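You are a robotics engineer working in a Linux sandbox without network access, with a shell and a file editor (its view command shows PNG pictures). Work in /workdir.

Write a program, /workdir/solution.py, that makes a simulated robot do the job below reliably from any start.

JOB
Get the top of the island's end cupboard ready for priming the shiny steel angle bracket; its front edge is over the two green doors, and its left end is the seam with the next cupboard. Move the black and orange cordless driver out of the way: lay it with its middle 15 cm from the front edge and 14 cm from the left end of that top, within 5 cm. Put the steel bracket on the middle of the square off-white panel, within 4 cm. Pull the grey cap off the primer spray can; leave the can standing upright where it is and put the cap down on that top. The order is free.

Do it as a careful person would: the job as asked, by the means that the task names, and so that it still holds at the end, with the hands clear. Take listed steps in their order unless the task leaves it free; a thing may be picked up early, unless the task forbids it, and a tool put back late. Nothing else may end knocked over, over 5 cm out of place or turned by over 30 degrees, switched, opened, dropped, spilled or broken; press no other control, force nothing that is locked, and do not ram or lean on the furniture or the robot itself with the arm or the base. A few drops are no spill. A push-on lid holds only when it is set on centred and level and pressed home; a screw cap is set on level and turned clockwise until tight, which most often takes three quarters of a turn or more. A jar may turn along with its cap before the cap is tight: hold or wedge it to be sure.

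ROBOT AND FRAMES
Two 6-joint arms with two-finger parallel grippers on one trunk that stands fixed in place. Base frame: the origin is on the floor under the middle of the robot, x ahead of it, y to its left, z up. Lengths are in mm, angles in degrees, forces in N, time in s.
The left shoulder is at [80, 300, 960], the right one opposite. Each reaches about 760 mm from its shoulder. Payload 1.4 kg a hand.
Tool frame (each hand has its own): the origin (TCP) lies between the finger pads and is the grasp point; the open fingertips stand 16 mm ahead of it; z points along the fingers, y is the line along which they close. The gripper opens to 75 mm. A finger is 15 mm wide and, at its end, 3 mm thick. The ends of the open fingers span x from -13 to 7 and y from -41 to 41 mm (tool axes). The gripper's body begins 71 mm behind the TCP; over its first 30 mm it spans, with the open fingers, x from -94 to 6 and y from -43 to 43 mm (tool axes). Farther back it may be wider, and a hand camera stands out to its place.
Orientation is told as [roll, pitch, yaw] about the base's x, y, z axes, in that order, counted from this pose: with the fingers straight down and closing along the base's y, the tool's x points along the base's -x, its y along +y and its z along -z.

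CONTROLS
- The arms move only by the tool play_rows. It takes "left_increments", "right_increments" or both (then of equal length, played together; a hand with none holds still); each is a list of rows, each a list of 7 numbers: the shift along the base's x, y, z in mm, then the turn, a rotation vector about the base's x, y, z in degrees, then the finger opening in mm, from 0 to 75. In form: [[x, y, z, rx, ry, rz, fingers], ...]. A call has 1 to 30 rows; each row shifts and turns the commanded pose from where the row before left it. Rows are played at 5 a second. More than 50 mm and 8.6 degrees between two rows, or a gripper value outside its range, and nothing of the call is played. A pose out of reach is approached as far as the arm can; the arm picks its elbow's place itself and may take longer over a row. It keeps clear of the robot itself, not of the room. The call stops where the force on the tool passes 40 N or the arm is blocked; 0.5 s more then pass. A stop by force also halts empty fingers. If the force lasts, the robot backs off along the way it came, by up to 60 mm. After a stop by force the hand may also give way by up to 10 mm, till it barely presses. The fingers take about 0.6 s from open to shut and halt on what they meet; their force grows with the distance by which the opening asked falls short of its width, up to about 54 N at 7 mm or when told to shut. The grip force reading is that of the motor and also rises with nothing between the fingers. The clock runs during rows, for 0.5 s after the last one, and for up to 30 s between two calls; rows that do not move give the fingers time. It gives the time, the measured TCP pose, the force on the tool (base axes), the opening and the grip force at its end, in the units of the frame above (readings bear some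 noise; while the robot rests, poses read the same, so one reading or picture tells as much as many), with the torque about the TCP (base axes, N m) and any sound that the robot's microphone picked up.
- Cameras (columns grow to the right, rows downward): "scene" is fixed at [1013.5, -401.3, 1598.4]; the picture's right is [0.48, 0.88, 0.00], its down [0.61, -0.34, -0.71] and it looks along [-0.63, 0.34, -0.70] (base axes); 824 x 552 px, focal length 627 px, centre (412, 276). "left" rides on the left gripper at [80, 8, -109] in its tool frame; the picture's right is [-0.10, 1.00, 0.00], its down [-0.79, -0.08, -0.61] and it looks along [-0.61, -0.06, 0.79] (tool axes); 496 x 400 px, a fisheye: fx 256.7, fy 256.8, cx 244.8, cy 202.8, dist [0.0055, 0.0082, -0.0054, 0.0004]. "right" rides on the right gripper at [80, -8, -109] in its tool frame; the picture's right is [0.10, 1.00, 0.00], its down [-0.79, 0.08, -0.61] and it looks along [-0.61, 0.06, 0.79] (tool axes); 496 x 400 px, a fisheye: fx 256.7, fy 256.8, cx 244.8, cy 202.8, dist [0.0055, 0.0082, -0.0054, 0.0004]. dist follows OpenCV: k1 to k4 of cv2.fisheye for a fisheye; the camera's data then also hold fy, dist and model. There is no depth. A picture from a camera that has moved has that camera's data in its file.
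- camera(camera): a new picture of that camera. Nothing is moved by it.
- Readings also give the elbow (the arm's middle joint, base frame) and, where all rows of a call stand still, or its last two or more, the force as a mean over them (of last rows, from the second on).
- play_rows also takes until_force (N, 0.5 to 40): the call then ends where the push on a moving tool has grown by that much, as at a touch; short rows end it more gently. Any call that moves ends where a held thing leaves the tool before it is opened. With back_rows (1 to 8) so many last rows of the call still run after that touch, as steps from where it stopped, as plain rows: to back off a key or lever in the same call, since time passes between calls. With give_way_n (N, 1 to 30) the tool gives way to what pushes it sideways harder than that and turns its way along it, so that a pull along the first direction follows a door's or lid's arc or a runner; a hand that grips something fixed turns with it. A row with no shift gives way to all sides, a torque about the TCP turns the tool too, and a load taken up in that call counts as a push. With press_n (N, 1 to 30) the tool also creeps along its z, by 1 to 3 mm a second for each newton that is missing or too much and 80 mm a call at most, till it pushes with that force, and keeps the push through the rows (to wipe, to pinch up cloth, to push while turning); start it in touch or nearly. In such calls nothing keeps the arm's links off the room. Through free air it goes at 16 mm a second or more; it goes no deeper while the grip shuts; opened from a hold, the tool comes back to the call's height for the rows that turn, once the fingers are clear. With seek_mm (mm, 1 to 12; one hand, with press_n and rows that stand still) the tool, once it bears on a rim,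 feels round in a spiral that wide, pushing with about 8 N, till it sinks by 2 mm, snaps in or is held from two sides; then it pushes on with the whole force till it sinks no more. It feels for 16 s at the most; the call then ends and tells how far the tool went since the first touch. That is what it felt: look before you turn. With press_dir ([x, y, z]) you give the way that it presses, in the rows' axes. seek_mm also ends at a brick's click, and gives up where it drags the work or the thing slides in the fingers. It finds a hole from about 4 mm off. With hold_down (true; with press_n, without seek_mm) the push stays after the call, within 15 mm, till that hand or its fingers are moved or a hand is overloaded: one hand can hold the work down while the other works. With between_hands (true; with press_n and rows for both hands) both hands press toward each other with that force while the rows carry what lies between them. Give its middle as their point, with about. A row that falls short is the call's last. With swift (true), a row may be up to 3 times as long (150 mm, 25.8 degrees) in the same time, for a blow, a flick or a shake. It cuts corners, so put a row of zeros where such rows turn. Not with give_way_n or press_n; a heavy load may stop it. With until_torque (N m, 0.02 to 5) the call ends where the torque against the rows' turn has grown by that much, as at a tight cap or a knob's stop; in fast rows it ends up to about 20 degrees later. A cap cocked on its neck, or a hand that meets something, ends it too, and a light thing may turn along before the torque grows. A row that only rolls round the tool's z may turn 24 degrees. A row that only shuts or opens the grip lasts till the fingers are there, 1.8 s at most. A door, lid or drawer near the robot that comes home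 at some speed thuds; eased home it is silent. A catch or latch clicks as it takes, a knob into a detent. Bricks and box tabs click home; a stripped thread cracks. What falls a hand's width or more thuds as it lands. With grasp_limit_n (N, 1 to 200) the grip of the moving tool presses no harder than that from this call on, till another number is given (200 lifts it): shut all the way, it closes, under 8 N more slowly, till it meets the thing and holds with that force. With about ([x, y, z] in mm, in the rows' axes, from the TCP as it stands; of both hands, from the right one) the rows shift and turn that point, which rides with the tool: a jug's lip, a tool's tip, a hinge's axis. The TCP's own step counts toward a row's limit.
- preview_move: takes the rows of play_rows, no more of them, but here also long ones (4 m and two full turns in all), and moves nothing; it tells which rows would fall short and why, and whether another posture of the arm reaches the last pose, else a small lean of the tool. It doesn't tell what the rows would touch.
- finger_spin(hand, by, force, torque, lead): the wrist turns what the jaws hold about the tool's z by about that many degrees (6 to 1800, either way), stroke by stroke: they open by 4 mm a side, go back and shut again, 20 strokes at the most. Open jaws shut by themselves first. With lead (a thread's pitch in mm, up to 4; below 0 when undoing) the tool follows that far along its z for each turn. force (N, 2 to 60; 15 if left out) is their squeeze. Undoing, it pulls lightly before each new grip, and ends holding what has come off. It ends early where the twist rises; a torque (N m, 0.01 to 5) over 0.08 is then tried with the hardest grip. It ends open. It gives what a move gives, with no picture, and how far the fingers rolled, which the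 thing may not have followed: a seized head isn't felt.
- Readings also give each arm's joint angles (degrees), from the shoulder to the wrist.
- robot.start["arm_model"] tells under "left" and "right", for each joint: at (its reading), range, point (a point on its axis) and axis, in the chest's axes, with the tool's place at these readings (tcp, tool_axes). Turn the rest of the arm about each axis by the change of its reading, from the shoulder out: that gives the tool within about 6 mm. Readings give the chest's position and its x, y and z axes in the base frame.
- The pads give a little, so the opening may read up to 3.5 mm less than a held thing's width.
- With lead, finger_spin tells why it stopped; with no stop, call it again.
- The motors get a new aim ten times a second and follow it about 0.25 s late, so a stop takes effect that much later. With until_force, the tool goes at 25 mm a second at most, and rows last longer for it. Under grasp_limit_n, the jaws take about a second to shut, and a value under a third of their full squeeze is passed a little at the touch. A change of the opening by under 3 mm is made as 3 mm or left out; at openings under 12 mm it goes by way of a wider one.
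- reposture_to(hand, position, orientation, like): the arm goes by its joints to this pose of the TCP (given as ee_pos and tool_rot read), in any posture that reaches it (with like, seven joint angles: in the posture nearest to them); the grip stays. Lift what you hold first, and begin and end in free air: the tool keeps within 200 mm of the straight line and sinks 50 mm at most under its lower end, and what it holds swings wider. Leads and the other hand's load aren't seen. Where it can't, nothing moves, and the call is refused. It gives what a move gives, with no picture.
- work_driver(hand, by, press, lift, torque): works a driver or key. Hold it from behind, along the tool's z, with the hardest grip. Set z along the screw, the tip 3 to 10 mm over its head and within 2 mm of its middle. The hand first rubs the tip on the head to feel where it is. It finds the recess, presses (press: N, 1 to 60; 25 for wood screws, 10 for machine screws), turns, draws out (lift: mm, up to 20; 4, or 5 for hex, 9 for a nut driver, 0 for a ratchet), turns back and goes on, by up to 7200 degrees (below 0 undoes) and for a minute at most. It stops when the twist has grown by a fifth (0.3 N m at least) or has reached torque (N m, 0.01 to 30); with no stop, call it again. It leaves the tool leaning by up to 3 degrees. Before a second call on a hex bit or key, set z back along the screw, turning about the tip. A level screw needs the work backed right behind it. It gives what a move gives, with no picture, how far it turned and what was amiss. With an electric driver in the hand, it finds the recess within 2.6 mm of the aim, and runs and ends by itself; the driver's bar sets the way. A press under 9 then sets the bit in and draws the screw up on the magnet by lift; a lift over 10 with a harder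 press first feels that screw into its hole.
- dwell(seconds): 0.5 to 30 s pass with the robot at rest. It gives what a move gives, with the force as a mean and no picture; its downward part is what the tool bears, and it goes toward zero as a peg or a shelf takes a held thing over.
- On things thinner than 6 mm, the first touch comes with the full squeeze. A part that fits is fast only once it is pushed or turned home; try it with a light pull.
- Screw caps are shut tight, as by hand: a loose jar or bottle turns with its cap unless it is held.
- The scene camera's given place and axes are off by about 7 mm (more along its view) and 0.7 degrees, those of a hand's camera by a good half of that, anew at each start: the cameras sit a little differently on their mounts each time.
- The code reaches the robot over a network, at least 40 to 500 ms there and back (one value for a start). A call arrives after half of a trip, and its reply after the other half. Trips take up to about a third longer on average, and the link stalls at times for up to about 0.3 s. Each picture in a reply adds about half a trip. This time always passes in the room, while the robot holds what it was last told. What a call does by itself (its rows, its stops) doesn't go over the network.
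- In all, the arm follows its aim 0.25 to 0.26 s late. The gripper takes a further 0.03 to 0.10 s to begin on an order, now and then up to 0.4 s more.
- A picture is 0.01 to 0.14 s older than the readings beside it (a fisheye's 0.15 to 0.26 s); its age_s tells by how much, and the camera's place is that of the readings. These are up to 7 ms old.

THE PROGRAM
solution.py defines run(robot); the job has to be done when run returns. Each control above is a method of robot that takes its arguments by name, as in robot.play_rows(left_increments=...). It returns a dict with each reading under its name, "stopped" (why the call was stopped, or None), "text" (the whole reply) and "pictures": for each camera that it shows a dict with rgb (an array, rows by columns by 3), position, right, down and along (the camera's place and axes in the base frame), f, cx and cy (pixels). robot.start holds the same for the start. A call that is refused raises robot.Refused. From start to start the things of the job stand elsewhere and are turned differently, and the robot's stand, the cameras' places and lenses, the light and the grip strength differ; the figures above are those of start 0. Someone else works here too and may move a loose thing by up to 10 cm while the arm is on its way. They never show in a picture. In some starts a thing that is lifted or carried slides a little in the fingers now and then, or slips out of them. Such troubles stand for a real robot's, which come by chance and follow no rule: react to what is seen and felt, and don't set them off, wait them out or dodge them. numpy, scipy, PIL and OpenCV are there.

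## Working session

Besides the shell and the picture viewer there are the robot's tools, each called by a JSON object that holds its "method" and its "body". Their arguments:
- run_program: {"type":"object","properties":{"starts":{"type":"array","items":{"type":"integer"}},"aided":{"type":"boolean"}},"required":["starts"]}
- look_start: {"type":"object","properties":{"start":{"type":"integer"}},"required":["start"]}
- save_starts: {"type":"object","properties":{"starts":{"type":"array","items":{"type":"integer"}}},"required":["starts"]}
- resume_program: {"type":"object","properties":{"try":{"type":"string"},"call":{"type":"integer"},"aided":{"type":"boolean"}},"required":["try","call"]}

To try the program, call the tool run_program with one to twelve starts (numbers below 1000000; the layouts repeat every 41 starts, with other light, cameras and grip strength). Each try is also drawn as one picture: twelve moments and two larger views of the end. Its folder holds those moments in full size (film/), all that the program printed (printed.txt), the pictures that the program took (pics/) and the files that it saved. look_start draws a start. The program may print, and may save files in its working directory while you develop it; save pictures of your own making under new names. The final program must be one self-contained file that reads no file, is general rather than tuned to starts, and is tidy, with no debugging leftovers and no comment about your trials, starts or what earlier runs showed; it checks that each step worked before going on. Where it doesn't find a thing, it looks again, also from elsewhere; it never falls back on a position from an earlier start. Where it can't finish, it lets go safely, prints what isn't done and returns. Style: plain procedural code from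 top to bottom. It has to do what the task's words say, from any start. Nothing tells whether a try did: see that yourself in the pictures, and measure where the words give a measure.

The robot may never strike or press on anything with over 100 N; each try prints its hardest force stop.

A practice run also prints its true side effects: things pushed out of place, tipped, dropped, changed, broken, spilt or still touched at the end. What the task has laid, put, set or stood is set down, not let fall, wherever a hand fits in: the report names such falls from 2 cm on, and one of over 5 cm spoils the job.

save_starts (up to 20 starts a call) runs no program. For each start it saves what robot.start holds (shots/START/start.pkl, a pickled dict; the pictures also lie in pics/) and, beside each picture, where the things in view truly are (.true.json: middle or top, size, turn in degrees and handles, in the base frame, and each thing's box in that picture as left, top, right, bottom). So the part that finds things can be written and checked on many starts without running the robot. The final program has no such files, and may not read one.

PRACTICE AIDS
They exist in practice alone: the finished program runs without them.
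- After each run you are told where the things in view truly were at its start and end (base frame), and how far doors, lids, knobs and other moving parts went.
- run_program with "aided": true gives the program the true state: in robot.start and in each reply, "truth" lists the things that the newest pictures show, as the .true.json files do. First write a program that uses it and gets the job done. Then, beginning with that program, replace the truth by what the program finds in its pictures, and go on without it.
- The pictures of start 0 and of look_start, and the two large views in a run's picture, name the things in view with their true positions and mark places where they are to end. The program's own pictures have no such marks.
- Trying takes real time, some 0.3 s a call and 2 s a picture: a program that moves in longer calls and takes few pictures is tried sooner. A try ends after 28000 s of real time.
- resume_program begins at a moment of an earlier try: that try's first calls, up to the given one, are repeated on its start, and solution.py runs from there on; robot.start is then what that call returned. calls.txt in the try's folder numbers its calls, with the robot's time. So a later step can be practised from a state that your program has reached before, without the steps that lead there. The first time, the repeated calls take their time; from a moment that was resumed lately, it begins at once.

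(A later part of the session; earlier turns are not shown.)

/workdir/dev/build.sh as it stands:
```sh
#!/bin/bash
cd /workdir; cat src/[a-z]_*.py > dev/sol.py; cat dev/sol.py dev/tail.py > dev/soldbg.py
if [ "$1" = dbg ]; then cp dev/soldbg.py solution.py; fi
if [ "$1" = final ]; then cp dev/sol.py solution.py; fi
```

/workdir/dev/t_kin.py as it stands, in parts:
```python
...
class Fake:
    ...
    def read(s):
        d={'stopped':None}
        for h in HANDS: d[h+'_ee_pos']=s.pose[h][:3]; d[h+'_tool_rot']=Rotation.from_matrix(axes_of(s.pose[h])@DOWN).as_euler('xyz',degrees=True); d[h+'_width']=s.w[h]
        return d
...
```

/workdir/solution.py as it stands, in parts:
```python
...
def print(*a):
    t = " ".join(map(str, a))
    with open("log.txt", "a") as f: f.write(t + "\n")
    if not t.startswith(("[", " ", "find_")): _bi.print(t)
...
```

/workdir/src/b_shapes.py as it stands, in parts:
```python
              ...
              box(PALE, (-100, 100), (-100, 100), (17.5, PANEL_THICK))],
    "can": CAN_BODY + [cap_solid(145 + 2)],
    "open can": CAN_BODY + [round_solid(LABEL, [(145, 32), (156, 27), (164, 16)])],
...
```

```bash
cd /workdir; cat src/g_handle.py src/h_job.py; cat dev/tail.py; cat dev/brief.sh dev/log.sh dev/ends.py
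```

```text
# ---------------------------------------------------------------- taking and laying

LIFT, STANDOFFS = 36, (105, 62, 34)
NO_LOAD = np.zeros((0, 4))
# For each thing: the opening to come with, its width in the grip, its weight, and its middle.
OPENING = {"driver": 75, "bracket": 50, "cap": 75, "can": 75}
WIDTH = {"driver": 42, "bracket": 3, "cap": 65, "can": 65}
WEIGHT = {"driver": 14, "bracket": 2.5, "cap": 0}
MIDDLE = {"driver": (5, 9, 0), "bracket": (0, 0, 0), "cap": (0, 0, 0)}
# The poses of a hand on a thing, in the thing's frame: the driver by its handle, clear of
# the trigger, the bracket by one upright, the cap from above.
GRIPS = {"driver": grid([-2.5], [34], [31], [-90, 90], range(-16, 17, 4), [68, 75, 82]),
         "bracket": grid([-58.5, 58.5], [0], [32, 41], [-90, 90], [0], [50, 60, 70, 80]),
         "cap": grid([0], [0], [29], range(-90, 91, 15), [0], [40, 55, 70])}


def hand_pose(places, grips):
    """The hand's poses for grips on a thing at the given places."""
    position = (spin(places[..., 3]) @ grips[..., :3, None])[..., 0] + places[..., :3]
    angles = grips[..., 3:] + places[..., 3:] * (1, 0, 0)
    return np.concatenate([position, wrap(angles)], -1)


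def grip_of(place, pose):
    return np.r_[to_local(place, pose[:3]), wrap(pose[3] - place[3]), pose[4:]]


def place_under(pose, grip):
    """The place on the top right below a thing that is held with the grip."""
    yaw = pose[3] - grip[3]
    return np.r_[(pose[:3] - spin(yaw) @ grip[:3])[:2], TOP_Z, yaw]


def load_balls(name, grip):
    """The balls of a held thing, in the tool frame."""
    balls = thing_balls(name)
    return np.c_[(balls[:, :3] - grip[:3]) @ axes_of(grip), balls[:, 3]]


def first_stop(poses):
    """Where a hand halts for its first look on the way to a grip."""
    return raised(backed(poses, STANDOFFS[0]), 12)


def reaching_cost(job, hand, name, poses):
    """How crowded it is for a hand that comes to a thing along its fingers."""
    balls = hand_balls(OPENING[name])
    return sum(crowding(gaps(job, hand, some, balls, name)) for some in (poses, backed(poses, 50), first_stop(poses)))


def best_goal(job, hand, name, grip, yaw, spots):
    """The best place for a thing that is held at a yaw, and its cost. Each spot is x, y, z and a cost of its own."""
    job = dict(job, things={other: place for other, place in job["things"].items() if other != name})
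    turns = np.repeat(np.arange(-120, 121, 15), len(spots))
    spots = np.resize(spots, (len(turns), 4))
    places = np.c_[spots[:, :3] - spin(yaw + turns) @ MIDDLE[name], yaw + turns]
    poses, balls = hand_pose(places, grip), hand_balls(OPENING[name])
    costs = spots[:, 3] + (0.02 + 0.02 * WEIGHT[name]) * np.abs(turns)
    costs += crowding(gaps(job, hand, raised(poses, 12), np.vstack([balls, load_balls(name, grip)])))
    for some in (poses, raised(poses, LIFT), backed(poses, 80)):
        costs += crowding(gaps(job, hand, some, balls))
    return places[costs.argmin()], costs.min()


def reach_for(job, hand, name, grip):
    """Brings the open hand round a thing in stages, each aimed by a look with its own camera."""
    place = job["things"][name]
    job["opening"][hand] = OPENING[name]
    travel(job, hand, first_stop(hand_pose(place, grip)))
    state, slack, tilts = np.r_[place, 0, 0], np.array([10, 10, 10, 4, 4, 4]), grid((-5, 0, 5), (-5, 0, 5))
    for standoff in (*STANDOFFS[1:], 0):
        if moved := moved_things(job):
            raise RuntimeError("no longer at its place: " + ", ".join(moved))
        seen, score = aim(take_view(job, hand), name, job["things"], state, slack, tilts)
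        if score < FAIR or (np.abs(seen - state) > 3.5 * slack).any():
            job["doubted"].add(name)
            raise RuntimeError(f"the {hand} hand does not see the {name} where it should be")
        state, slack, tilts, job["near"][hand] = seen, np.array([4, 4, 4, 2, 1.2, 1.2]), np.zeros((1, 2)), True
        pose, now = backed(hand_pose(state[:4], grip), standoff), pose_of(job, hand)[:3]
        pose = pose_from(now + spin(place[3] - state[3]) @ (pose[:3] - now),
                         turn_matrix([-state[4], -state[5], 0]) @ axes_of(pose))
        go_straight(job, hand, pose, 6 if standoff == STANDOFFS[1] else 4, 8)


def has_hold(job, hand, name):
    return max(1, WIDTH[name] - 9) < job["now"][hand + "_width"] < WIDTH[name] + 9


def check_hold(job, hand, name):
    if not has_hold(job, hand, name):
        raise RuntimeError(f"the {name} is not properly in the {hand} hand")


def take(job, hand, name, grip):
    reach_for(job, hand, name, grip)
    job["gripped"][hand] = name
    set_fingers(job, hand, 0)
    check_hold(job, hand, name)


def take_up(job, hand, name, grip):
    """Notes that a thing now goes with the hand."""
    job["gripped"][hand], job["grips"][hand], job["load"][hand] = name, grip, load_balls(name, grip)
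    job["things"].pop(name, None)
    job["fallen"].discard(name)


def bear(job, hand, at, start, end):
    """Changes the lifting force that a hand puts on a point."""
    steps = np.linspace(start, end, int(abs(end - start) / 1.5) + 2)
    play(job, {hand: np.array([pushing(hand, pose_of(job, hand), lift, at) for lift in steps])})


def lower_to_rest(job, hand):
    """Lowers a held thing until the hand stops following, and takes the pressure off again."""
    start, asked, lag = pose_of(job, hand), 0, 0
    while asked < 300 and lag < 10:
        glide(job, hand, [start, raised(start, -7)], 4)
        asked += 7
        lag = asked - (start[2] - pose_of(job, hand)[2])
    glide(job, hand, [start, raised(start, lag - 1)], 4)


def let_go(job, hand):
    """Sets down what the hand carries, opens it and draws it back."""
    name, grip = job["gripped"].pop(hand, None), job["grips"].pop(hand, None)
    if grip is not None:
        job["load"][hand] = NO_LOAD
        job["things"].setdefault(name, place_under(pose_of(job, hand), grip))
        if job["now"][hand + "_width"] > 1:
            lower_to_rest(job, hand)
            bear(job, hand, to_base(place_under(pose_of(job, hand), grip), MIDDLE[name]), WEIGHT[name], 0)
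        else:
            job["fallen"].add(name)
    if job["opening"][hand] == 0:
        set_fingers(job, hand, OPENING.get(name, 75))
    if job["near"].pop(hand, False):
        pose = pose_of(job, hand)
        glide(job, hand, [pose, backed(pose, 30), raised(backed(pose, 85), 12)], 10)


def lay(job, hand, find_spots):
    """Carries the held thing to the best of the spots, makes sure that nothing has changed, and sets it down."""
    name, grip = job["gripped"][hand], job["grips"][hand]
    for _ in range(4):
        goal = best_goal(job, hand, name, grip, place_under(pose_of(job, hand), grip)[3], find_spots(job))[0]
        travel(job, hand, raised(hand_pose(goal, grip), LIFT), 8, 12)
        check_hold(job, hand, name)
        moved = moved_things(job)
        if not moved:
            glide(job, hand, [pose_of(job, hand), raised(hand_pose(goal, grip), 12)], 6)
            job["things"][name] = goal
            return let_go(job, hand)
        survey(job, "scene", moved)
        if job["missing"] & set(moved):
            break
    raise RuntimeError("no longer at its place: " + ", ".join(moved))


def carry(job, name, find_spots):
    """Picks a thing up with the hand and grip that suit best, and lays it on the best of the spots."""
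    place, grips, spots, plans = job["things"][name], GRIPS[name], find_spots(job), []
    for hand in HANDS:
        costs = reaching_cost(job, hand, name, hand_pose(place, grips)) + 4 * np.abs(grips[:, 4]) + 5 * grips[:, 2]
        for i in np.argsort(costs)[:4 if len(spots) > 1 else 16]:
            plans.append((costs[i] + best_goal(job, hand, name, grips[i], place[3], spots)[1], hand, grips[i]))
    _, hand, grip = min(plans, key=lambda plan: plan[0])
    take(job, hand, name, grip)
    pose = pose_of(job, hand)
    take_up(job, hand, name, grip_of(place, pose))
    bear(job, hand, to_base(place, MIDDLE[name]), 0, WEIGHT[name])
    go_straight(job, hand, raised(pose, LIFT), 10, 8)
    check_hold(job, hand, name)
    lay(job, hand, find_spots)


# ---------------------------------------------------------------- the job

DRIVER_GOAL = (150, -140, 0)  # from the top's front left corner
CAN_WEIGHT, TUGS = 3, (14, 19, 24, 29, 34, 39)
MOST_TRIES, MOST_ROUNDS = 6, 25
CROWDED = 230  # the cost from which a spot counts as hard to get at
# Poses of the left hand, mirrored for the right: out of the scene camera's way, and looking over the top.
PARK = np.array([120, 505, 1060, 67, 0, 65.0])
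LOOKOUTS = np.array([[300, 280, 1120, 0, 0, 60], [340, 110, 1120, -20, 0, 60.0]])


def mirrored(hand, pose):
    return pose * (1, SIDE[hand], 1, SIDE[hand], SIDE[hand], 1)


def driver_spot(job):
    return np.r_[to_base(job["things"]["top"], DRIVER_GOAL), 0][None]


def bracket_spot(job):
    return np.r_[job["things"]["panel"][:3] + PANEL_THICK * UP, 0][None]


def spare_spots(job):
    """Spots on the bare top: off the edges, and out of the way of the things and of the other work."""
    things = job["things"]
    local = grid(range(60, 241, 30), range(-770, -59, 30), [0])
    spots = to_base(things["top"], local)
    costs = 0.6 * np.maximum(np.abs(local[:, 0] - TOP_DEPTH / 2) - 50, 0)
    costs += 0.5 * np.maximum(190 - np.linalg.norm(local - DRIVER_GOAL, axis=1), 0)
    for hand in job["grips"]:
        costs += 0.05 * np.linalg.norm(spots - pose_of(job, hand)[:3], axis=1)
    for name in set(things) & set(TALL + FLAT) - {"cap"}:
        costs += np.maximum(80 - distance_from(name, things[name], spots + 10 * UP), 0)
    return np.c_[spots, costs][np.argsort(costs)[:70]]


def plan_uncapping(job):
    """Which hand holds the can and which pulls the cap, and their grips."""
    can, plans = job["things"]["can"], []
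    for holder, puller in (HANDS, HANDS[::-1]):
        holds = backed(grid([0], [0], [100, 108], -SIDE[holder] * np.arange(-20, 121, 10), [0], [7, 12]), 4)
        pulls = backed(grid([0], [0], [176], -SIDE[puller] * np.arange(-20, 121, 10), [0], range(18, 51, 8)), 1)
        hold_poses, pull_poses = hand_pose(can, holds), hand_pose(can, pulls)
        hold_costs = reaching_cost(job, holder, "can", hold_poses)
        pull_costs = reaching_cost(job, puller, "can", pull_poses) + 2 * np.maximum(42 - pulls[:, 5], 0)
        strained = np.array([pushing(puller, pose, 30, pose[:3]) for pose in pull_poses])
        pull_costs += crowding(5 * posture(puller, strained)[2][:, None])
        coming = arm_balls(puller, np.array([backed(pull_poses, standoff) for standoff in (0, 50)]), hand_balls(75))
        for i in np.argsort(hold_costs)[:40]:
            apart = gap_between(*coming, *arm_balls(holder, hold_poses[i], hand_balls(WIDTH["can"])))
            costs = hold_costs[i] + pull_costs + 2 * crowding(apart.T)
            plans.append((costs.min(), holder, holds[i], puller, pulls[costs.argmin()]))
    return min(plans, key=lambda plan: plan[0])[1:]


def strain(job, poses, holder, forces):
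    """Makes the hands that are held at the poses pull the can apart with each force in turn.
    Returns the force that is left on: none after a stop."""
    lifts = {hand: np.minimum(CAN_WEIGHT - 1.05 * forces, 0) if hand == holder else forces for hand in poses}
    try:
        play(job, {hand: np.array([pushing(hand, poses[hand], lift, job["things"]["can"][:3]) for lift in lifts[hand]])
                   for hand in poses})
    except RuntimeError as trouble:
        print(trouble)
        return 0
    return forces[-1]


def pull_apart(job, holder, puller):
    """Tugs ever harder while the holder pushes down. Returns whether the cap came off.
    A light pull stays on between the tugs, so that a freed cap hangs clear above the nozzle."""
    poses = {hand: pose_of(job, hand) for hand in HANDS}
    give = {hand: pushing(hand, pose, 1, pose[:3])[2] - pose[2] for hand, pose in poses.items()}  # mm for each N
    light, force, off = min(9.5, 60 / give[puller], CAN_WEIGHT + 62 / give[holder]), 0, False
    for peak in (0, *TUGS):
        if force and peak:
            force = strain(job, poses, holder, np.interp(range(29), (0, 10, 14, 24), (light, peak, peak, light)))
        if not force and all(has_hold(job, hand, "can") for hand in HANDS):
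            force = strain(job, poses, holder, np.linspace(0, light, 9))
        rise = {hand: pose_of(job, hand)[2] - poses[hand][2] for hand in HANDS}
        gripping = all(has_hold(job, hand, "can") for hand in HANDS)
        off = gripping and min(rise[puller], rise[puller] - rise[holder]) > 28
        if off or not gripping:
            break
    if off or not has_hold(job, puller, "can"):
        del poses[puller]
    if force:
        strain(job, poses, holder, np.linspace(force, 0, 12))
    return off


def uncap(job):
    """One hand holds the can, the other pulls the cap off and stands it on the top.
    The holder stays on the can till then, unless its arm leaves no room."""
    holder, hold, puller, pull = plan_uncapping(job)
    take(job, holder, "can", hold)
    take(job, puller, "can", pull)
    grip = grip_of(job["things"]["can"] + (0, 0, CAP_FOOT, 0), pose_of(job, puller))
    if not pull_apart(job, holder, puller):
        if has_hold(job, puller, "can") and not has_hold(job, holder, "can"):
            lower_to_rest(job, puller)
        raise RuntimeError("the cap has not come off in the hand")
    job["things"]["open can"], job["gripped"][holder] = job["things"].pop("can"), "open can"
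    take_up(job, puller, "cap", grip)
    if best_goal(job, puller, "cap", grip, job["things"]["open can"][3], spare_spots(job))[1] > CROWDED:
        let_go(job, holder)
        travel(job, holder, mirrored(holder, PARK))
    lay(job, puller, spare_spots)
    travel(job, puller, mirrored(puller, PARK))
    let_go(job, holder)


def free_hands(job):
    """Puts aside what is still being carried, and lets go with both hands."""
    for hand in list(job["grips"]):
        if has_hold(job, hand, job["gripped"][hand]):
            try:
                lay(job, hand, spare_spots)
            except RuntimeError as trouble:
                print(trouble)
    for hand in sorted(HANDS, key=lambda hand: -pose_of(job, hand)[2]):
        let_go(job, hand)


def park(job):
    for hand in HANDS:
        if np.linalg.norm((pose_of(job, hand) - mirrored(hand, PARK)) * TURN_WORTH) > 30:
            travel(job, hand, mirrored(hand, PARK), 20)


def look_for_all(job):
    """Finds every thing afresh, from other places too if need be."""
    if job["top score"] < 0.9:
        look_for_top(job)
    if job["top score"] < FOUND:
        raise RuntimeError("not found: the top")
    check_cap(job)
    job["missing"], can = set(), ["open can", "cap"] if "open can" in job["things"] else ["can"]
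    survey(job, "scene", ["driver", "panel", "bracket", *can])
    for pose, hand in itertools.product(LOOKOUTS, HANDS):
        if job["missing"]:
            travel(job, hand, mirrored(hand, pose))
            survey(job, hand, set(job["missing"]))
            park(job)
    job["doubted"].clear()


def work_left(job):
    """The parts of the job that are not seen to be done. What has fallen has yet to be laid properly."""
    things = {name: place for name, place in job["things"].items() if name not in job["missing"]}
    done = {"driver": False, "cap": False, "bracket": False}
    if "driver" in things:
        miss = to_base(things["driver"], MIDDLE["driver"]) - to_base(things["top"], DRIVER_GOAL)
        done["driver"] = np.linalg.norm(miss) < 27
    if "cap" in things and "open can" in things:
        done["cap"] = things["cap"][2] == TOP_Z
    if "bracket" in things and "panel" in things:
        done["bracket"] = np.linalg.norm(things["bracket"][:3] - things["panel"][:3] - PANEL_THICK * UP) < 22
    return [part for part in done if not done[part] or part in job["fallen"]]


def do_part(job, part):
    things = job["things"]
    needs = {"driver": {"driver"}, "cap": {"can", "open can", "cap"}, "bracket": {"bracket", "panel"}}[part]
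    if needs & job["missing"]:
        raise RuntimeError("not found: " + ", ".join(sorted(needs & job["missing"])))
    if part == "cap" and "can" in things:
        uncap(job)
    else:
        carry(job, part, {"driver": driver_spot, "cap": spare_spots, "bracket": bracket_spot}[part])


def get_bearings(job):
    """Checks the cameras against the robot's own parts, and finds what may be in the way of the first moves."""
    pictures = job["robot"].start["pictures"]
    for hand in HANDS:
        job["mounts"][hand] = find_hand_mount(make_view(pictures[hand]), pose_of(job, hand))[0]
    job["mounts"]["scene"] = find_scene_mount(take_view(job, "scene"))[0]
    look_for_top(job)
    survey(job, "scene", ["can", "driver"])


def run(robot):
    job = {"robot": robot, "now": robot.start, "mounts": {"scene": {}}, "things": {"trunk": np.zeros(4)},
           "opening": dict.fromkeys(HANDS, 75), "load": dict.fromkeys(HANDS, NO_LOAD),
           "gripped": {}, "grips": {}, "near": {}, "missing": set(), "doubted": set(), "fallen": set(),
           "top score": -1, "random": np.random.default_rng(0)}
    get_bearings(job)
    tries = {"driver": 0, "cap": 0, "bracket": 0}
    left = list(tries)
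    for rounds_left in range(MOST_ROUNDS, 0, -1):
        try:
            free_hands(job)
            park(job)
            look_for_all(job)
            left = work_left(job)
            if rounds_left < 4 or all(tries[part] >= MOST_TRIES for part in left):
                break
            part = min(left, key=lambda part: tries[part] // 2)
            tries[part] += 1
            do_part(job, part)
        except (RuntimeError, robot.Refused) as trouble:
            print(trouble)
    print("not done: " + ", ".join(left) if left else "all done")


# ---- development logging
import pickle as _pk, time as _tm, traceback as _tb
np.set_printoptions(precision=1, suppress=True, linewidth=200)
_T0 = _tm.process_time(); _N = [0]; _JOB = [None]
import builtins as _bi
def print(*a):
    t = " ".join(map(str, a))
    with open("log.txt", "a") as f: f.write(t + "\n")
    if not t.startswith(("[", " ", "find_")): _bi.print(t)
def _wrap(name, after):
    f = globals()[name]
    def g(*a, **k):
        try: r = f(*a, **k)
        except RuntimeError as e:
            print("   !", name, e); raise
        after(r, *a, **k); return r
    globals()[name] = g
def _clk(job): return "[%5.1f|%3.0f]" % (job["now"]["clock"], _tm.process_time() - _T0)
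def _play(r, job, paths):
    now = job["now"]
    ex = [l for l in now["text"].split("\n") if l and not l.startswith(("left_", "right_", "chest", "clock", "left joints", "right joints"))]
    for h, p in paths.items():
        print(_clk(job), "  ", h[0], len(p) - 1, pose_of(job, h), "miss", pose_of(job, h) - p[-1], "F", np.array(now.get(h + "_mean force", now[h + "_wrist_force"])), "w", now[h + "_width"], ex or "")
_wrap("play", _play)
def _view(v, job, camera):
    _JOB[0] = job; _N[0] += 1
    if _N[0] == 3: _pk.dump(job["mounts"], open("mounts.pkl", "wb"))
    with open("views.pkl", "ab") as f: _pk.dump((_N[0], camera, {k: x for k, x in job["now"].items() if k not in ("pictures", "text")}, dict(job["things"]), dict(job["load"])), f)
_wrap("take_view", _view)
def _loc(r, view, name, centre, shifts, yaws, tilt=(0, 0)):
    if len(shifts) < 400 and r[1] < 0.66: print("      low scene look", _N[0], name, r[0], "%.2f" % r[1])
_wrap("locate", _loc)
_wrap("survey", lambda r, job, camera, names: print(_clk(job), "survey", _N[0], camera, {n: p.round(0).tolist() for n, p in job["things"].items() if n != "trunk"}, "missing", job["missing"]))
def _route(r, job, hand, goal):
    g = gaps(job, hand, between(r, 25), balls_of(job, hand)).min(0)
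    print(_clk(job), "route", hand, r[1], r[2], r[3], {n: int(x) for n, x in zip(["reach", "arm", *job["things"]], g) if x < 30})
_wrap("plan_route", _route)
_wrap("plan_uncapping", lambda r, job: print(_clk(job), "plan", *r))
for _n in ("find_scene_mount", "find_hand_mount", "find_top"):
    _wrap(_n, lambda r, *a, _n=_n: print(_n, r[0] if _n != "find_scene_mount" else r[0].get("at", 0) - a[0]["at"], "%.2f" % r[1]))
_take = take
def take(job, hand, name, grip):
    print(_clk(job), "TAKE", hand, name, grip); _take(job, hand, name, grip)
_wrap("best_goal", lambda r, job, hand, name, grip, yaw, spots: hand in job["grips"] and print(_clk(job), "LAY", hand, name, grip, r[0], "%.0f" % r[1]))
_wrap("aim", lambda r, view, name, things, exp, slack, tilts: print("      hand look", _N[0], name, r[0], r[0] - exp, "%.2f" % r[1]))
_wrap("moved_things", lambda r, job: r and print("      MOVED", _N[0], r))
#!/bin/bash
# brief.sh run : key events of every start
for d in /workdir/runs/$(printf %03d $1)_start*; do echo "== $(basename $d)"; python3 - $d <<'PY'
import sys,re
o=[]
for l in open(sys.argv[1]+'/log.txt'):
    l=re.sub(r' +',' ',l.rstrip()).replace('[ ','[')
    if ' TAKE ' in l: m=re.match(r'\[ ?([\d.]+)\|.*TAKE (\w)\w+ (\w+) \[(.*)\]',l); o.append('\n %s %s %s dip%s:'%(m[1].split('.')[0],m[2],m[3],m[4].split()[-1]))
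    elif 'hand look' in l: o.append(l.split()[-1])
    elif l.startswith('find_'): o.append(l.split()[-1])
    elif 'MOVED' in l or not l.startswith(('[',' ')): o.append('<'+l.strip()[:110]+'>')
    elif 'heard' in l: 
        h='{%s %s}'%(l[1:].split('|')[0].strip(),re.search(r"heard: ([^']*)",l)[1])
        if h not in o: o.append(h)
    elif 'survey' in l and 'set()' not in l: o.append('<%s missing %s>'%(l.split()[3],l.split('missing')[1]))
print(' '.join(o))
PY
done
#!/bin/bash
# log.sh run start [from-regex] [lines]
d=$(ls -d /workdir/runs/$(printf %03d $1)_start$2); sed -e 's/  */ /g' -e "s/\['stops so far: [0-9]*'\]//" -e 's/\[ /[/g' $d/log.txt | if [ -n "$3" ]; then grep -A${4:-30} -m1 -E "$3"; else cat; fi | cut -c1-${W:-230}
"""Montage of the last scene picture of every start of a run."""
import sys,glob,cv2,numpy as np,re
ims=[]
for r in sys.argv[1:]:
  for d in sorted(glob.glob('/workdir/runs/%03d_start*'%int(r)),key=lambda d:int(d.split('start')[1])):
    p=sorted(glob.glob(d+'/pics/*scene.png'))[-1]; im=cv2.imread(p)[90:530,200:760]; im=cv2.resize(im,(420,330),interpolation=cv2.INTER_AREA)
    cv2.putText(im,d.split('/')[-1],(5,18),0,0.6,(0,0,255),2); ims.append(im)
ims+=[ims[0]*0]*(-len(ims)%4)
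cv2.imwrite('/workdir/dev/c.png',np.vstack([np.hstack(ims[i:i+4]) for i in range(0,len(ims),4)]))
```

```bash
cd /workdir; sed -i 's/cap_solid(145 + 2)/cap_solid(CAP_FOOT)/' src/b_shapes.py; dev/build.sh dbg; cat >> solution.py <<'EOF'
CROWDED = -1
EOF
python3 -c "import ast;ast.parse(open('solution.py').read())"; ls runs | tail -3
```

```text
021_start419
021_start420
021_start421
```

{"method": "run_program", "body": {"starts": [45,83,334,125]}}

```text
start 45: the program ran to its end; ended at 323 s after 120 calls; force stops 0; side effects: none; picture: runs/022_start45/film.png
truly, at the start (base frame, mm): cordless driver middle [389.0, 55.0, 903.0], turned -18.0 degrees; island end cupboard top top [450.0, -43.0, 870.0], turned -90.0 degrees; steel bracket middle [350.0, -200.0, 895.0], turned -90.0 degrees; primed panel middle [517.0, -274.0, 879.0], turned 91.0 degrees; spray can middle [527.0, -120.0, 959.0], turned -85.0 degrees; tool battery middle [437.0, 163.0, 908.0], turned -18.0 degrees; battery one release catch middle [491.0, 143.0, 907.0], turned to -0.0 degrees (shut 0.0, open 12.0); cordless driver trigger middle [413.0, 37.0, 902.0], slid to -0.0 (shut 0.0, open 9.0); cordless driver direction switch middle [329.0, -24.0, 899.0], slid to 0.0 (shut 0.0, open 14.0); cordless driver chuck middle [462.0, -28.0, 900.0], turned to 0.0 degrees (shut 0.0, open 360.0)
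truly, at the end (base frame, mm): cordless driver middle [428.0, 216.0, 903.0], turned -14.0 degrees; island end cupboard top top [450.0, -43.0, 870.0], turned -90.0 degrees; steel bracket middle [517.0, -276.0, 913.0], turned -88.0 degrees; primed panel middle [517.0, -274.0, 879.0], turned 91.0 degrees; spray can middle [529.0, -121.0, 959.0], turned -86.0 degrees; tool battery middle [468.0, 327.0, 908.0], turned -14.0 degrees
truly, parts that move: battery one release catch turns from 0 (shut) to 12 (open) degrees: -0 at the start, -0 to -0 on the way, -0 at the end; cordless driver trigger slides from 0 (shut) to 9 (open) mm: -0 at the start, -0 to -0 on the way, -0 at the end; cordless driver direction switch slides from 0 (shut) to 14 (open) mm: 0 at the start, 0 to 0 on the way, 0 at the end; cordless driver chuck turns from 0 (shut) to 360 (open) degrees: 0 at the start, -0.5 to 0.1 on the way, -0.5 at the end; island inner door turns from 0 (shut) to 100 (open) degrees: 0 at the start, 0 to 0 on the way, 0 at the end; island end door turns from 0 (shut) to 100 (open) degrees: 0 at the start, 0 to 0 on the way, 0 at the end
all done

start 83: the program ran to its end; ended at 288 s after 120 calls; force stops 0; side effects: none; picture: runs/022_start83/film.png
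truly, at the start (base frame, mm): cordless driver middle [389.0, 55.0, 903.0], turned -18.0 degrees; island end cupboard top top [450.0, -43.0, 870.0], turned -90.0 degrees; steel bracket middle [356.0, -211.0, 895.0], turned 92.0 degrees; primed panel middle [526.0, -293.0, 879.0], turned 98.0 degrees; spray can middle [577.0, -41.0, 959.0], turned -82.0 degrees; tool battery middle [437.0, 163.0, 908.0], turned -18.0 degrees; battery one release catch middle [491.0, 143.0, 907.0], turned to -0.0 degrees (shut 0.0, open 12.0); cordless driver trigger middle [413.0, 37.0, 902.0], slid to -0.0 (shut 0.0, open 9.0); cordless driver direction switch middle [329.0, -24.0, 899.0], slid to 0.0 (shut 0.0, open 14.0); cordless driver chuck middle [462.0, -28.0, 900.0], turned to 0.0 degrees (shut 0.0, open 360.0); lid middle [577.0, -41.0, 1043.0], turned -82.0 degrees
truly, at the end (base frame, mm): cordless driver middle [449.0, 224.0, 903.0], turned 1.0 degrees; island end cupboard top top [450.0, -43.0, 870.0], turned -90.0 degrees; steel bracket middle [533.0, -296.0, 913.0], turned 93.0 degrees; primed panel middle [526.0, -293.0, 879.0], turned 98.0 degrees; spray can middle [580.0, -39.0, 959.0], turned -82.0 degrees; tool battery middle [460.0, 342.0, 908.0], turned 1.0 degrees
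truly, parts that move: battery one release catch turns from 0 (shut) to 12 (open) degrees: -0 at the start, -0 to -0 on the way, -0 at the end; cordless driver trigger slides from 0 (shut) to 9 (open) mm: -0 at the start, -0 to -0 on the way, -0 at the end; cordless driver direction switch slides from 0 (shut) to 14 (open) mm: 0 at the start, 0 to 0 on the way, 0 at the end; cordless driver chuck turns from 0 (shut) to 360 (open) degrees: 0 at the start, -0.6 to 0 on the way, -0.6 at the end; island inner door turns from 0 (shut) to 100 (open) degrees: 0 at the start, 0 to 0 on the way, 0 at the end; island end door turns from 0 (shut) to 100 (open) degrees: 0 at the start, 0 to 0 on the way, 0 at the end
all done

start 334: the program ran to its end; ended at 333 s after 117 calls; force stops 0; side effects: none; picture: runs/022_start334/film.png
truly, at the start (base frame, mm): cordless driver middle [389.0, 55.0, 903.0], turned -18.0 degrees; island end cupboard top top [450.0, -43.0, 870.0], turned -90.0 degrees; steel bracket middle [350.0, -200.0, 895.0], turned -90.0 degrees; primed panel middle [504.0, -258.0, 879.0], turned -95.0 degrees; spray can middle [553.0, 43.0, 959.0], turned -79.0 degrees; tool battery middle [437.0, 163.0, 908.0], turned -18.0 degrees; battery one release catch middle [491.0, 143.0, 907.0], turned to -0.0 degrees (shut 0.0, open 12.0); cordless driver trigger middle [413.0, 37.0, 902.0], slid to -0.0 (shut 0.0, open 9.0); cordless driver direction switch middle [329.0, -24.0, 899.0], slid to 0.0 (shut 0.0, open 14.0); lid middle [553.0, 43.0, 1043.0], turned -79.0 degrees; cordless driver chuck middle [462.0, -28.0, 900.0], turned to 0.0 degrees (shut 0.0, open 360.0)
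truly, at the end (base frame, mm): cordless driver middle [432.0, 218.0, 903.0], turned -13.0 degrees; island end cupboard top top [450.0, -43.0, 870.0], turned -90.0 degrees; steel bracket middle [505.0, -256.0, 913.0], turned -90.0 degrees; primed panel middle [504.0, -258.0, 879.0], turned -95.0 degrees; spray can middle [556.0, 45.0, 959.0], turned -79.0 degrees; tool battery middle [472.0, 329.0, 908.0], turned -13.0 degrees
truly, parts that move: battery one release catch turns from 0 (shut) to 12 (open) degrees: -0 at the start, -0 to -0 on the way, -0 at the end; cordless driver trigger slides from 0 (shut) to 9 (open) mm: -0 at the start, -0 to -0 on the way, -0 at the end; cordless driver direction switch slides from 0 (shut) to 14 (open) mm: 0 at the start, 0 to 0 on the way, 0 at the end; cordless driver chuck turns from 0 (shut) to 360 (open) degrees: 0 at the start, 0 to 0.3 on the way, 0.3 at the end; island inner door turns from 0 (shut) to 100 (open) degrees: 0 at the start, 0 to 0 on the way, 0 at the end; island end door turns from 0 (shut) to 100 (open) degrees: 0 at the start, 0 to 0 on the way, 0 at the end
all done

start 125: the program ran to its end; ended at 285 s after 121 calls; force stops 0; side effects: none; picture: runs/022_start125/film.png
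truly, at the start (base frame, mm): cordless driver middle [389.0, 105.0, 903.0], turned -18.0 degrees; island end cupboard top top [450.0, 7.0, 870.0], turned -90.0 degrees; steel bracket middle [343.0, -102.0, 895.0], turned 102.0 degrees; primed panel middle [513.0, -225.0, 879.0], turned -169.0 degrees; spray can middle [522.0, -49.0, 959.0], turned 89.0 degrees; tool battery middle [437.0, 213.0, 908.0], turned -18.0 degrees; battery one release catch middle [491.0, 193.0, 907.0], turned to -0.0 degrees (shut 0.0, open 12.0); cordless driver trigger middle [413.0, 87.0, 902.0], slid to -0.0 (shut 0.0, open 9.0); cordless driver direction switch middle [329.0, 26.0, 899.0], slid to 0.0 (shut 0.0, open 14.0); cordless driver chuck middle [462.0, 22.0, 900.0], turned to 0.0 degrees (shut 0.0, open 360.0); lid middle [522.0, -49.0, 1043.0], turned 89.0 degrees
truly, at the end (base frame, mm): cordless driver middle [437.0, 277.0, 903.0], turned -13.0 degrees; island end cupboard top top [450.0, 7.0, 870.0], turned -90.0 degrees; steel bracket middle [511.0, -221.0, 913.0], turned 101.0 degrees; primed panel middle [513.0, -225.0, 879.0], turned -169.0 degrees; spray can middle [524.0, -49.0, 959.0], turned 88.0 degrees; tool battery middle [475.0, 388.0, 908.0], turned -13.0 degrees; cordless driver direction switch middle [385.0, 192.0, 899.0], slid to 0.0 (shut 0.0, open 14.0); cordless driver trigger middle [463.0, 260.0, 902.0], slid to -0.0 (shut 0.0, open 9.0)
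truly, parts that move: battery one release catch turns from 0 (shut) to 12 (open) degrees: -0 at the start, -0 to -0 on the way, -0 at the end; cordless driver trigger slides from 0 (shut) to 9 (open) mm: -0 at the start, -0 to -0 on the way, -0 at the end; cordless driver direction switch slides from 0 (shut) to 14 (open) mm: 0 at the start, 0 to 0 on the way, 0 at the end; cordless driver chuck turns from 0 (shut) to 360 (open) degrees: 0 at the start, -0.2 to 0 on the way, -0.2 at the end; island inner door turns from 0 (shut) to 100 (open) degrees: 0 at the start, 0 to 0 on the way, 0 at the end; island end door turns from 0 (shut) to 100 (open) degrees: 0 at the start, 0 to 0 on the way, 0 at the end
all done
```

```bash
cd /workdir; dev/brief.sh 22; python3 dev/ends.py 22; python3 dev/drag.py 22
```

```text
== 022_start125
0.83 0.88 0.71 0.79 0.87 
 21 l driver dip82.: 0.88 0.83 0.82 0.84 
 93 l can dip7.: 0.91 0.88 0.86 
 130 r can dip34.: 0.89 0.84 0.75 {169.2 pop} 0.83 
 220 r bracket dip50.: 0.84 0.82 0.82 0.84 <all done>
== 022_start334
0.93 0.88 0.70 0.72 0.83 
 24 l driver dip82.: 0.81 0.78 0.76 0.80 
 110 r can dip12.: 0.94 0.93 0.88 
 157 l can dip26.: 0.88 0.75 0.71 {201.9 pop} 0.79 
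 260 r bracket dip50.: 0.90 0.86 0.84 0.82 <all done>
== 022_start45
0.84 0.90 0.92 0.83 0.94 
 24 l driver dip82.: 0.85 0.77 0.78 
 107 l can dip12.: 0.95 0.92 0.90 
 154 r can dip34.: 0.85 0.87 0.78 {201.5 pop} 
 258 r bracket dip50.: 0.84 0.82 0.80 <all done>
== 022_start83
0.88 0.97 0.86 0.88 0.88 
 21 l driver dip82.: 0.85 0.85 0.83 0.82 
 99 r can dip7.: 0.89 0.86 0.79 
 130 l can dip18.: 0.73 0.74 0.70 {172.9 pop} 0.83 
 225 r bracket dip50.: 0.87 0.86 0.85 0.83 <all done>
driver 4 touch, eased, unloaded, seen
[-3. -0. -4.  0. -5.  0. -7. -8.]
[3. 0. 4. 0. 5. 1. 5. 6.]
[ -7.  -1. -10.  -0. -13.  -0. -14. -18.]
[ 0.  0. -0.  1. -2.  1. -0. -0.]
cap 4 touch, eased, unloaded, seen
[ 5.  1.  4.  1.  4.  1. -1.  1.]
[1. 5. 1. 4. 1. 4. 6. 5.]
[ 4. -5.  3. -4.  3. -4. -6. -2.]
[6. 8. 5. 7. 5. 7. 8. 9.]
bracket 4 touch, eased, unloaded, seen
[ 8. -1.  6. -1.  5. -1.  2. -0.]
[1. 1. 1. 1. 1. 1. 2. 3.]
[ 7. -2.  5. -2.  4. -2. -0. -3.]
[10.  1.  8.  0.  6.  0.  6.  4.]
```

View /workdir/runs/022_start334/film.png

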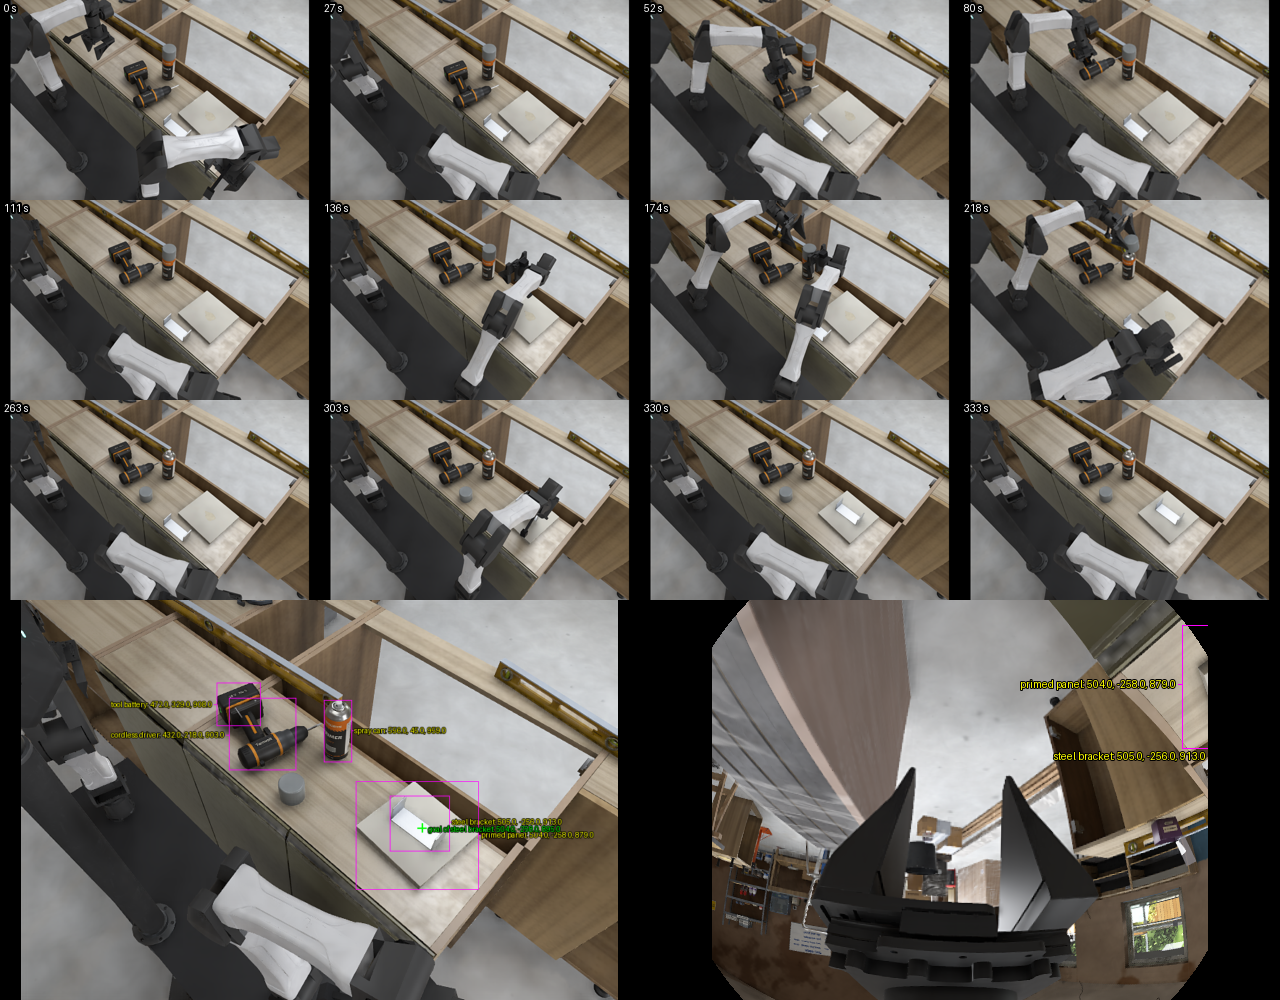

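```bash
cd /workdir; dev/build.sh final; awk 'length>120{print FILENAME": "FNR": "length}' solution.py; python3 - <<'EOF'
import ast,collections
src=open('/workdir/solution.py').read(); t=ast.parse(src)
loads=collections.Counter(n.id for n in ast.walk(t) if isinstance(n,ast.Name) and isinstance(n.ctx,ast.Load))
for n in t.body:
    if isinstance(n,ast.FunctionDef):
        if not loads[n.name] and n.name!='run': print('unused def',n.name)
        st={x.id for x in ast.walk(n) if isinstance(x,ast.Name) and isinstance(x.ctx,ast.Store)}|{a.arg for a in n.args.args}
        ld={x.id for x in ast.walk(n) if isinstance(x,ast.Name) and isinstance(x.ctx,ast.Load)}
        if st-ld-{'_'}: print(n.name,'unused local',st-ld-{'_'})
        if n.end_lineno-n.lineno>35: print('long',n.name,n.end_lineno-n.lineno)
    elif isinstance(n,ast.Assign):
        for x in ast.walk(n):
            if isinstance(x,ast.Name) and isinstance(x.ctx,ast.Store) and not loads[x.id]: print('unused',x.id)
    elif isinstance(n,(ast.Import,ast.ImportFrom)):
        for a in n.names:
            if not loads[a.asname or a.name]: print('unused import',a.name)
EOF
grep -nE "open\(|pickle|truth|debug|trial|start [0-9]" solution.py; grep -n -B3 "^# -----" solution.py | head -60; wc solution.py
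```

```text
long refine 36
23-PANEL_THICK, CAP_FOOT, CAP_HEIGHT, CAN_RADIUS = 18.0, 147.0, 51.0, 33.0
24-
25-
26:# ---------------------------------------------------------------- shapes
--
168-                            for low, high in spans], [radius]))
169-    return np.vstack(balls)
170-
171:# ---------------------------------------------------------------- seeing
--
523-    return {"at": to_local(state, camera["at"]), "axes": camera["axes"] @ spin(state[3])}, score
524-
525-
526:# ---------------------------------------------------------------- the arms
--
620-    return np.concatenate(centres, -2), np.r_[balls[:, 3], 46, 48, 48, 48, 54, 62, 70, 75, [46] * UPPER_ARM_BALLS]
621-
622-
623:# ---------------------------------------------------------------- looking about
--
741-    return moved
742-
743-
744:# ---------------------------------------------------------------- moving
--
863-    return job["now"][hand + "_width"]
864-
865-
866:# ---------------------------------------------------------------- taking and laying
--
1039-    lay(job, hand, find_spots)
1040-
1041-
1042:# ---------------------------------------------------------------- the job
 1246  7912 61400 solution.py
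```

```bash
cd /workdir; sed -i '1s/^$/\n/' src/c_see.py; dev/build.sh final; grep -n -B3 "^# ----.* seeing" solution.py; python3 -c "import solution; print(solution.CROWDED)"; rm -rf __pycache__; md5sum solution.py
```

```text
169-    return np.vstack(balls)
170-
171-
172:# ---------------------------------------------------------------- seeing
230
a8afbe63a1937ef6ff880ce8b71bea04  solution.py
```

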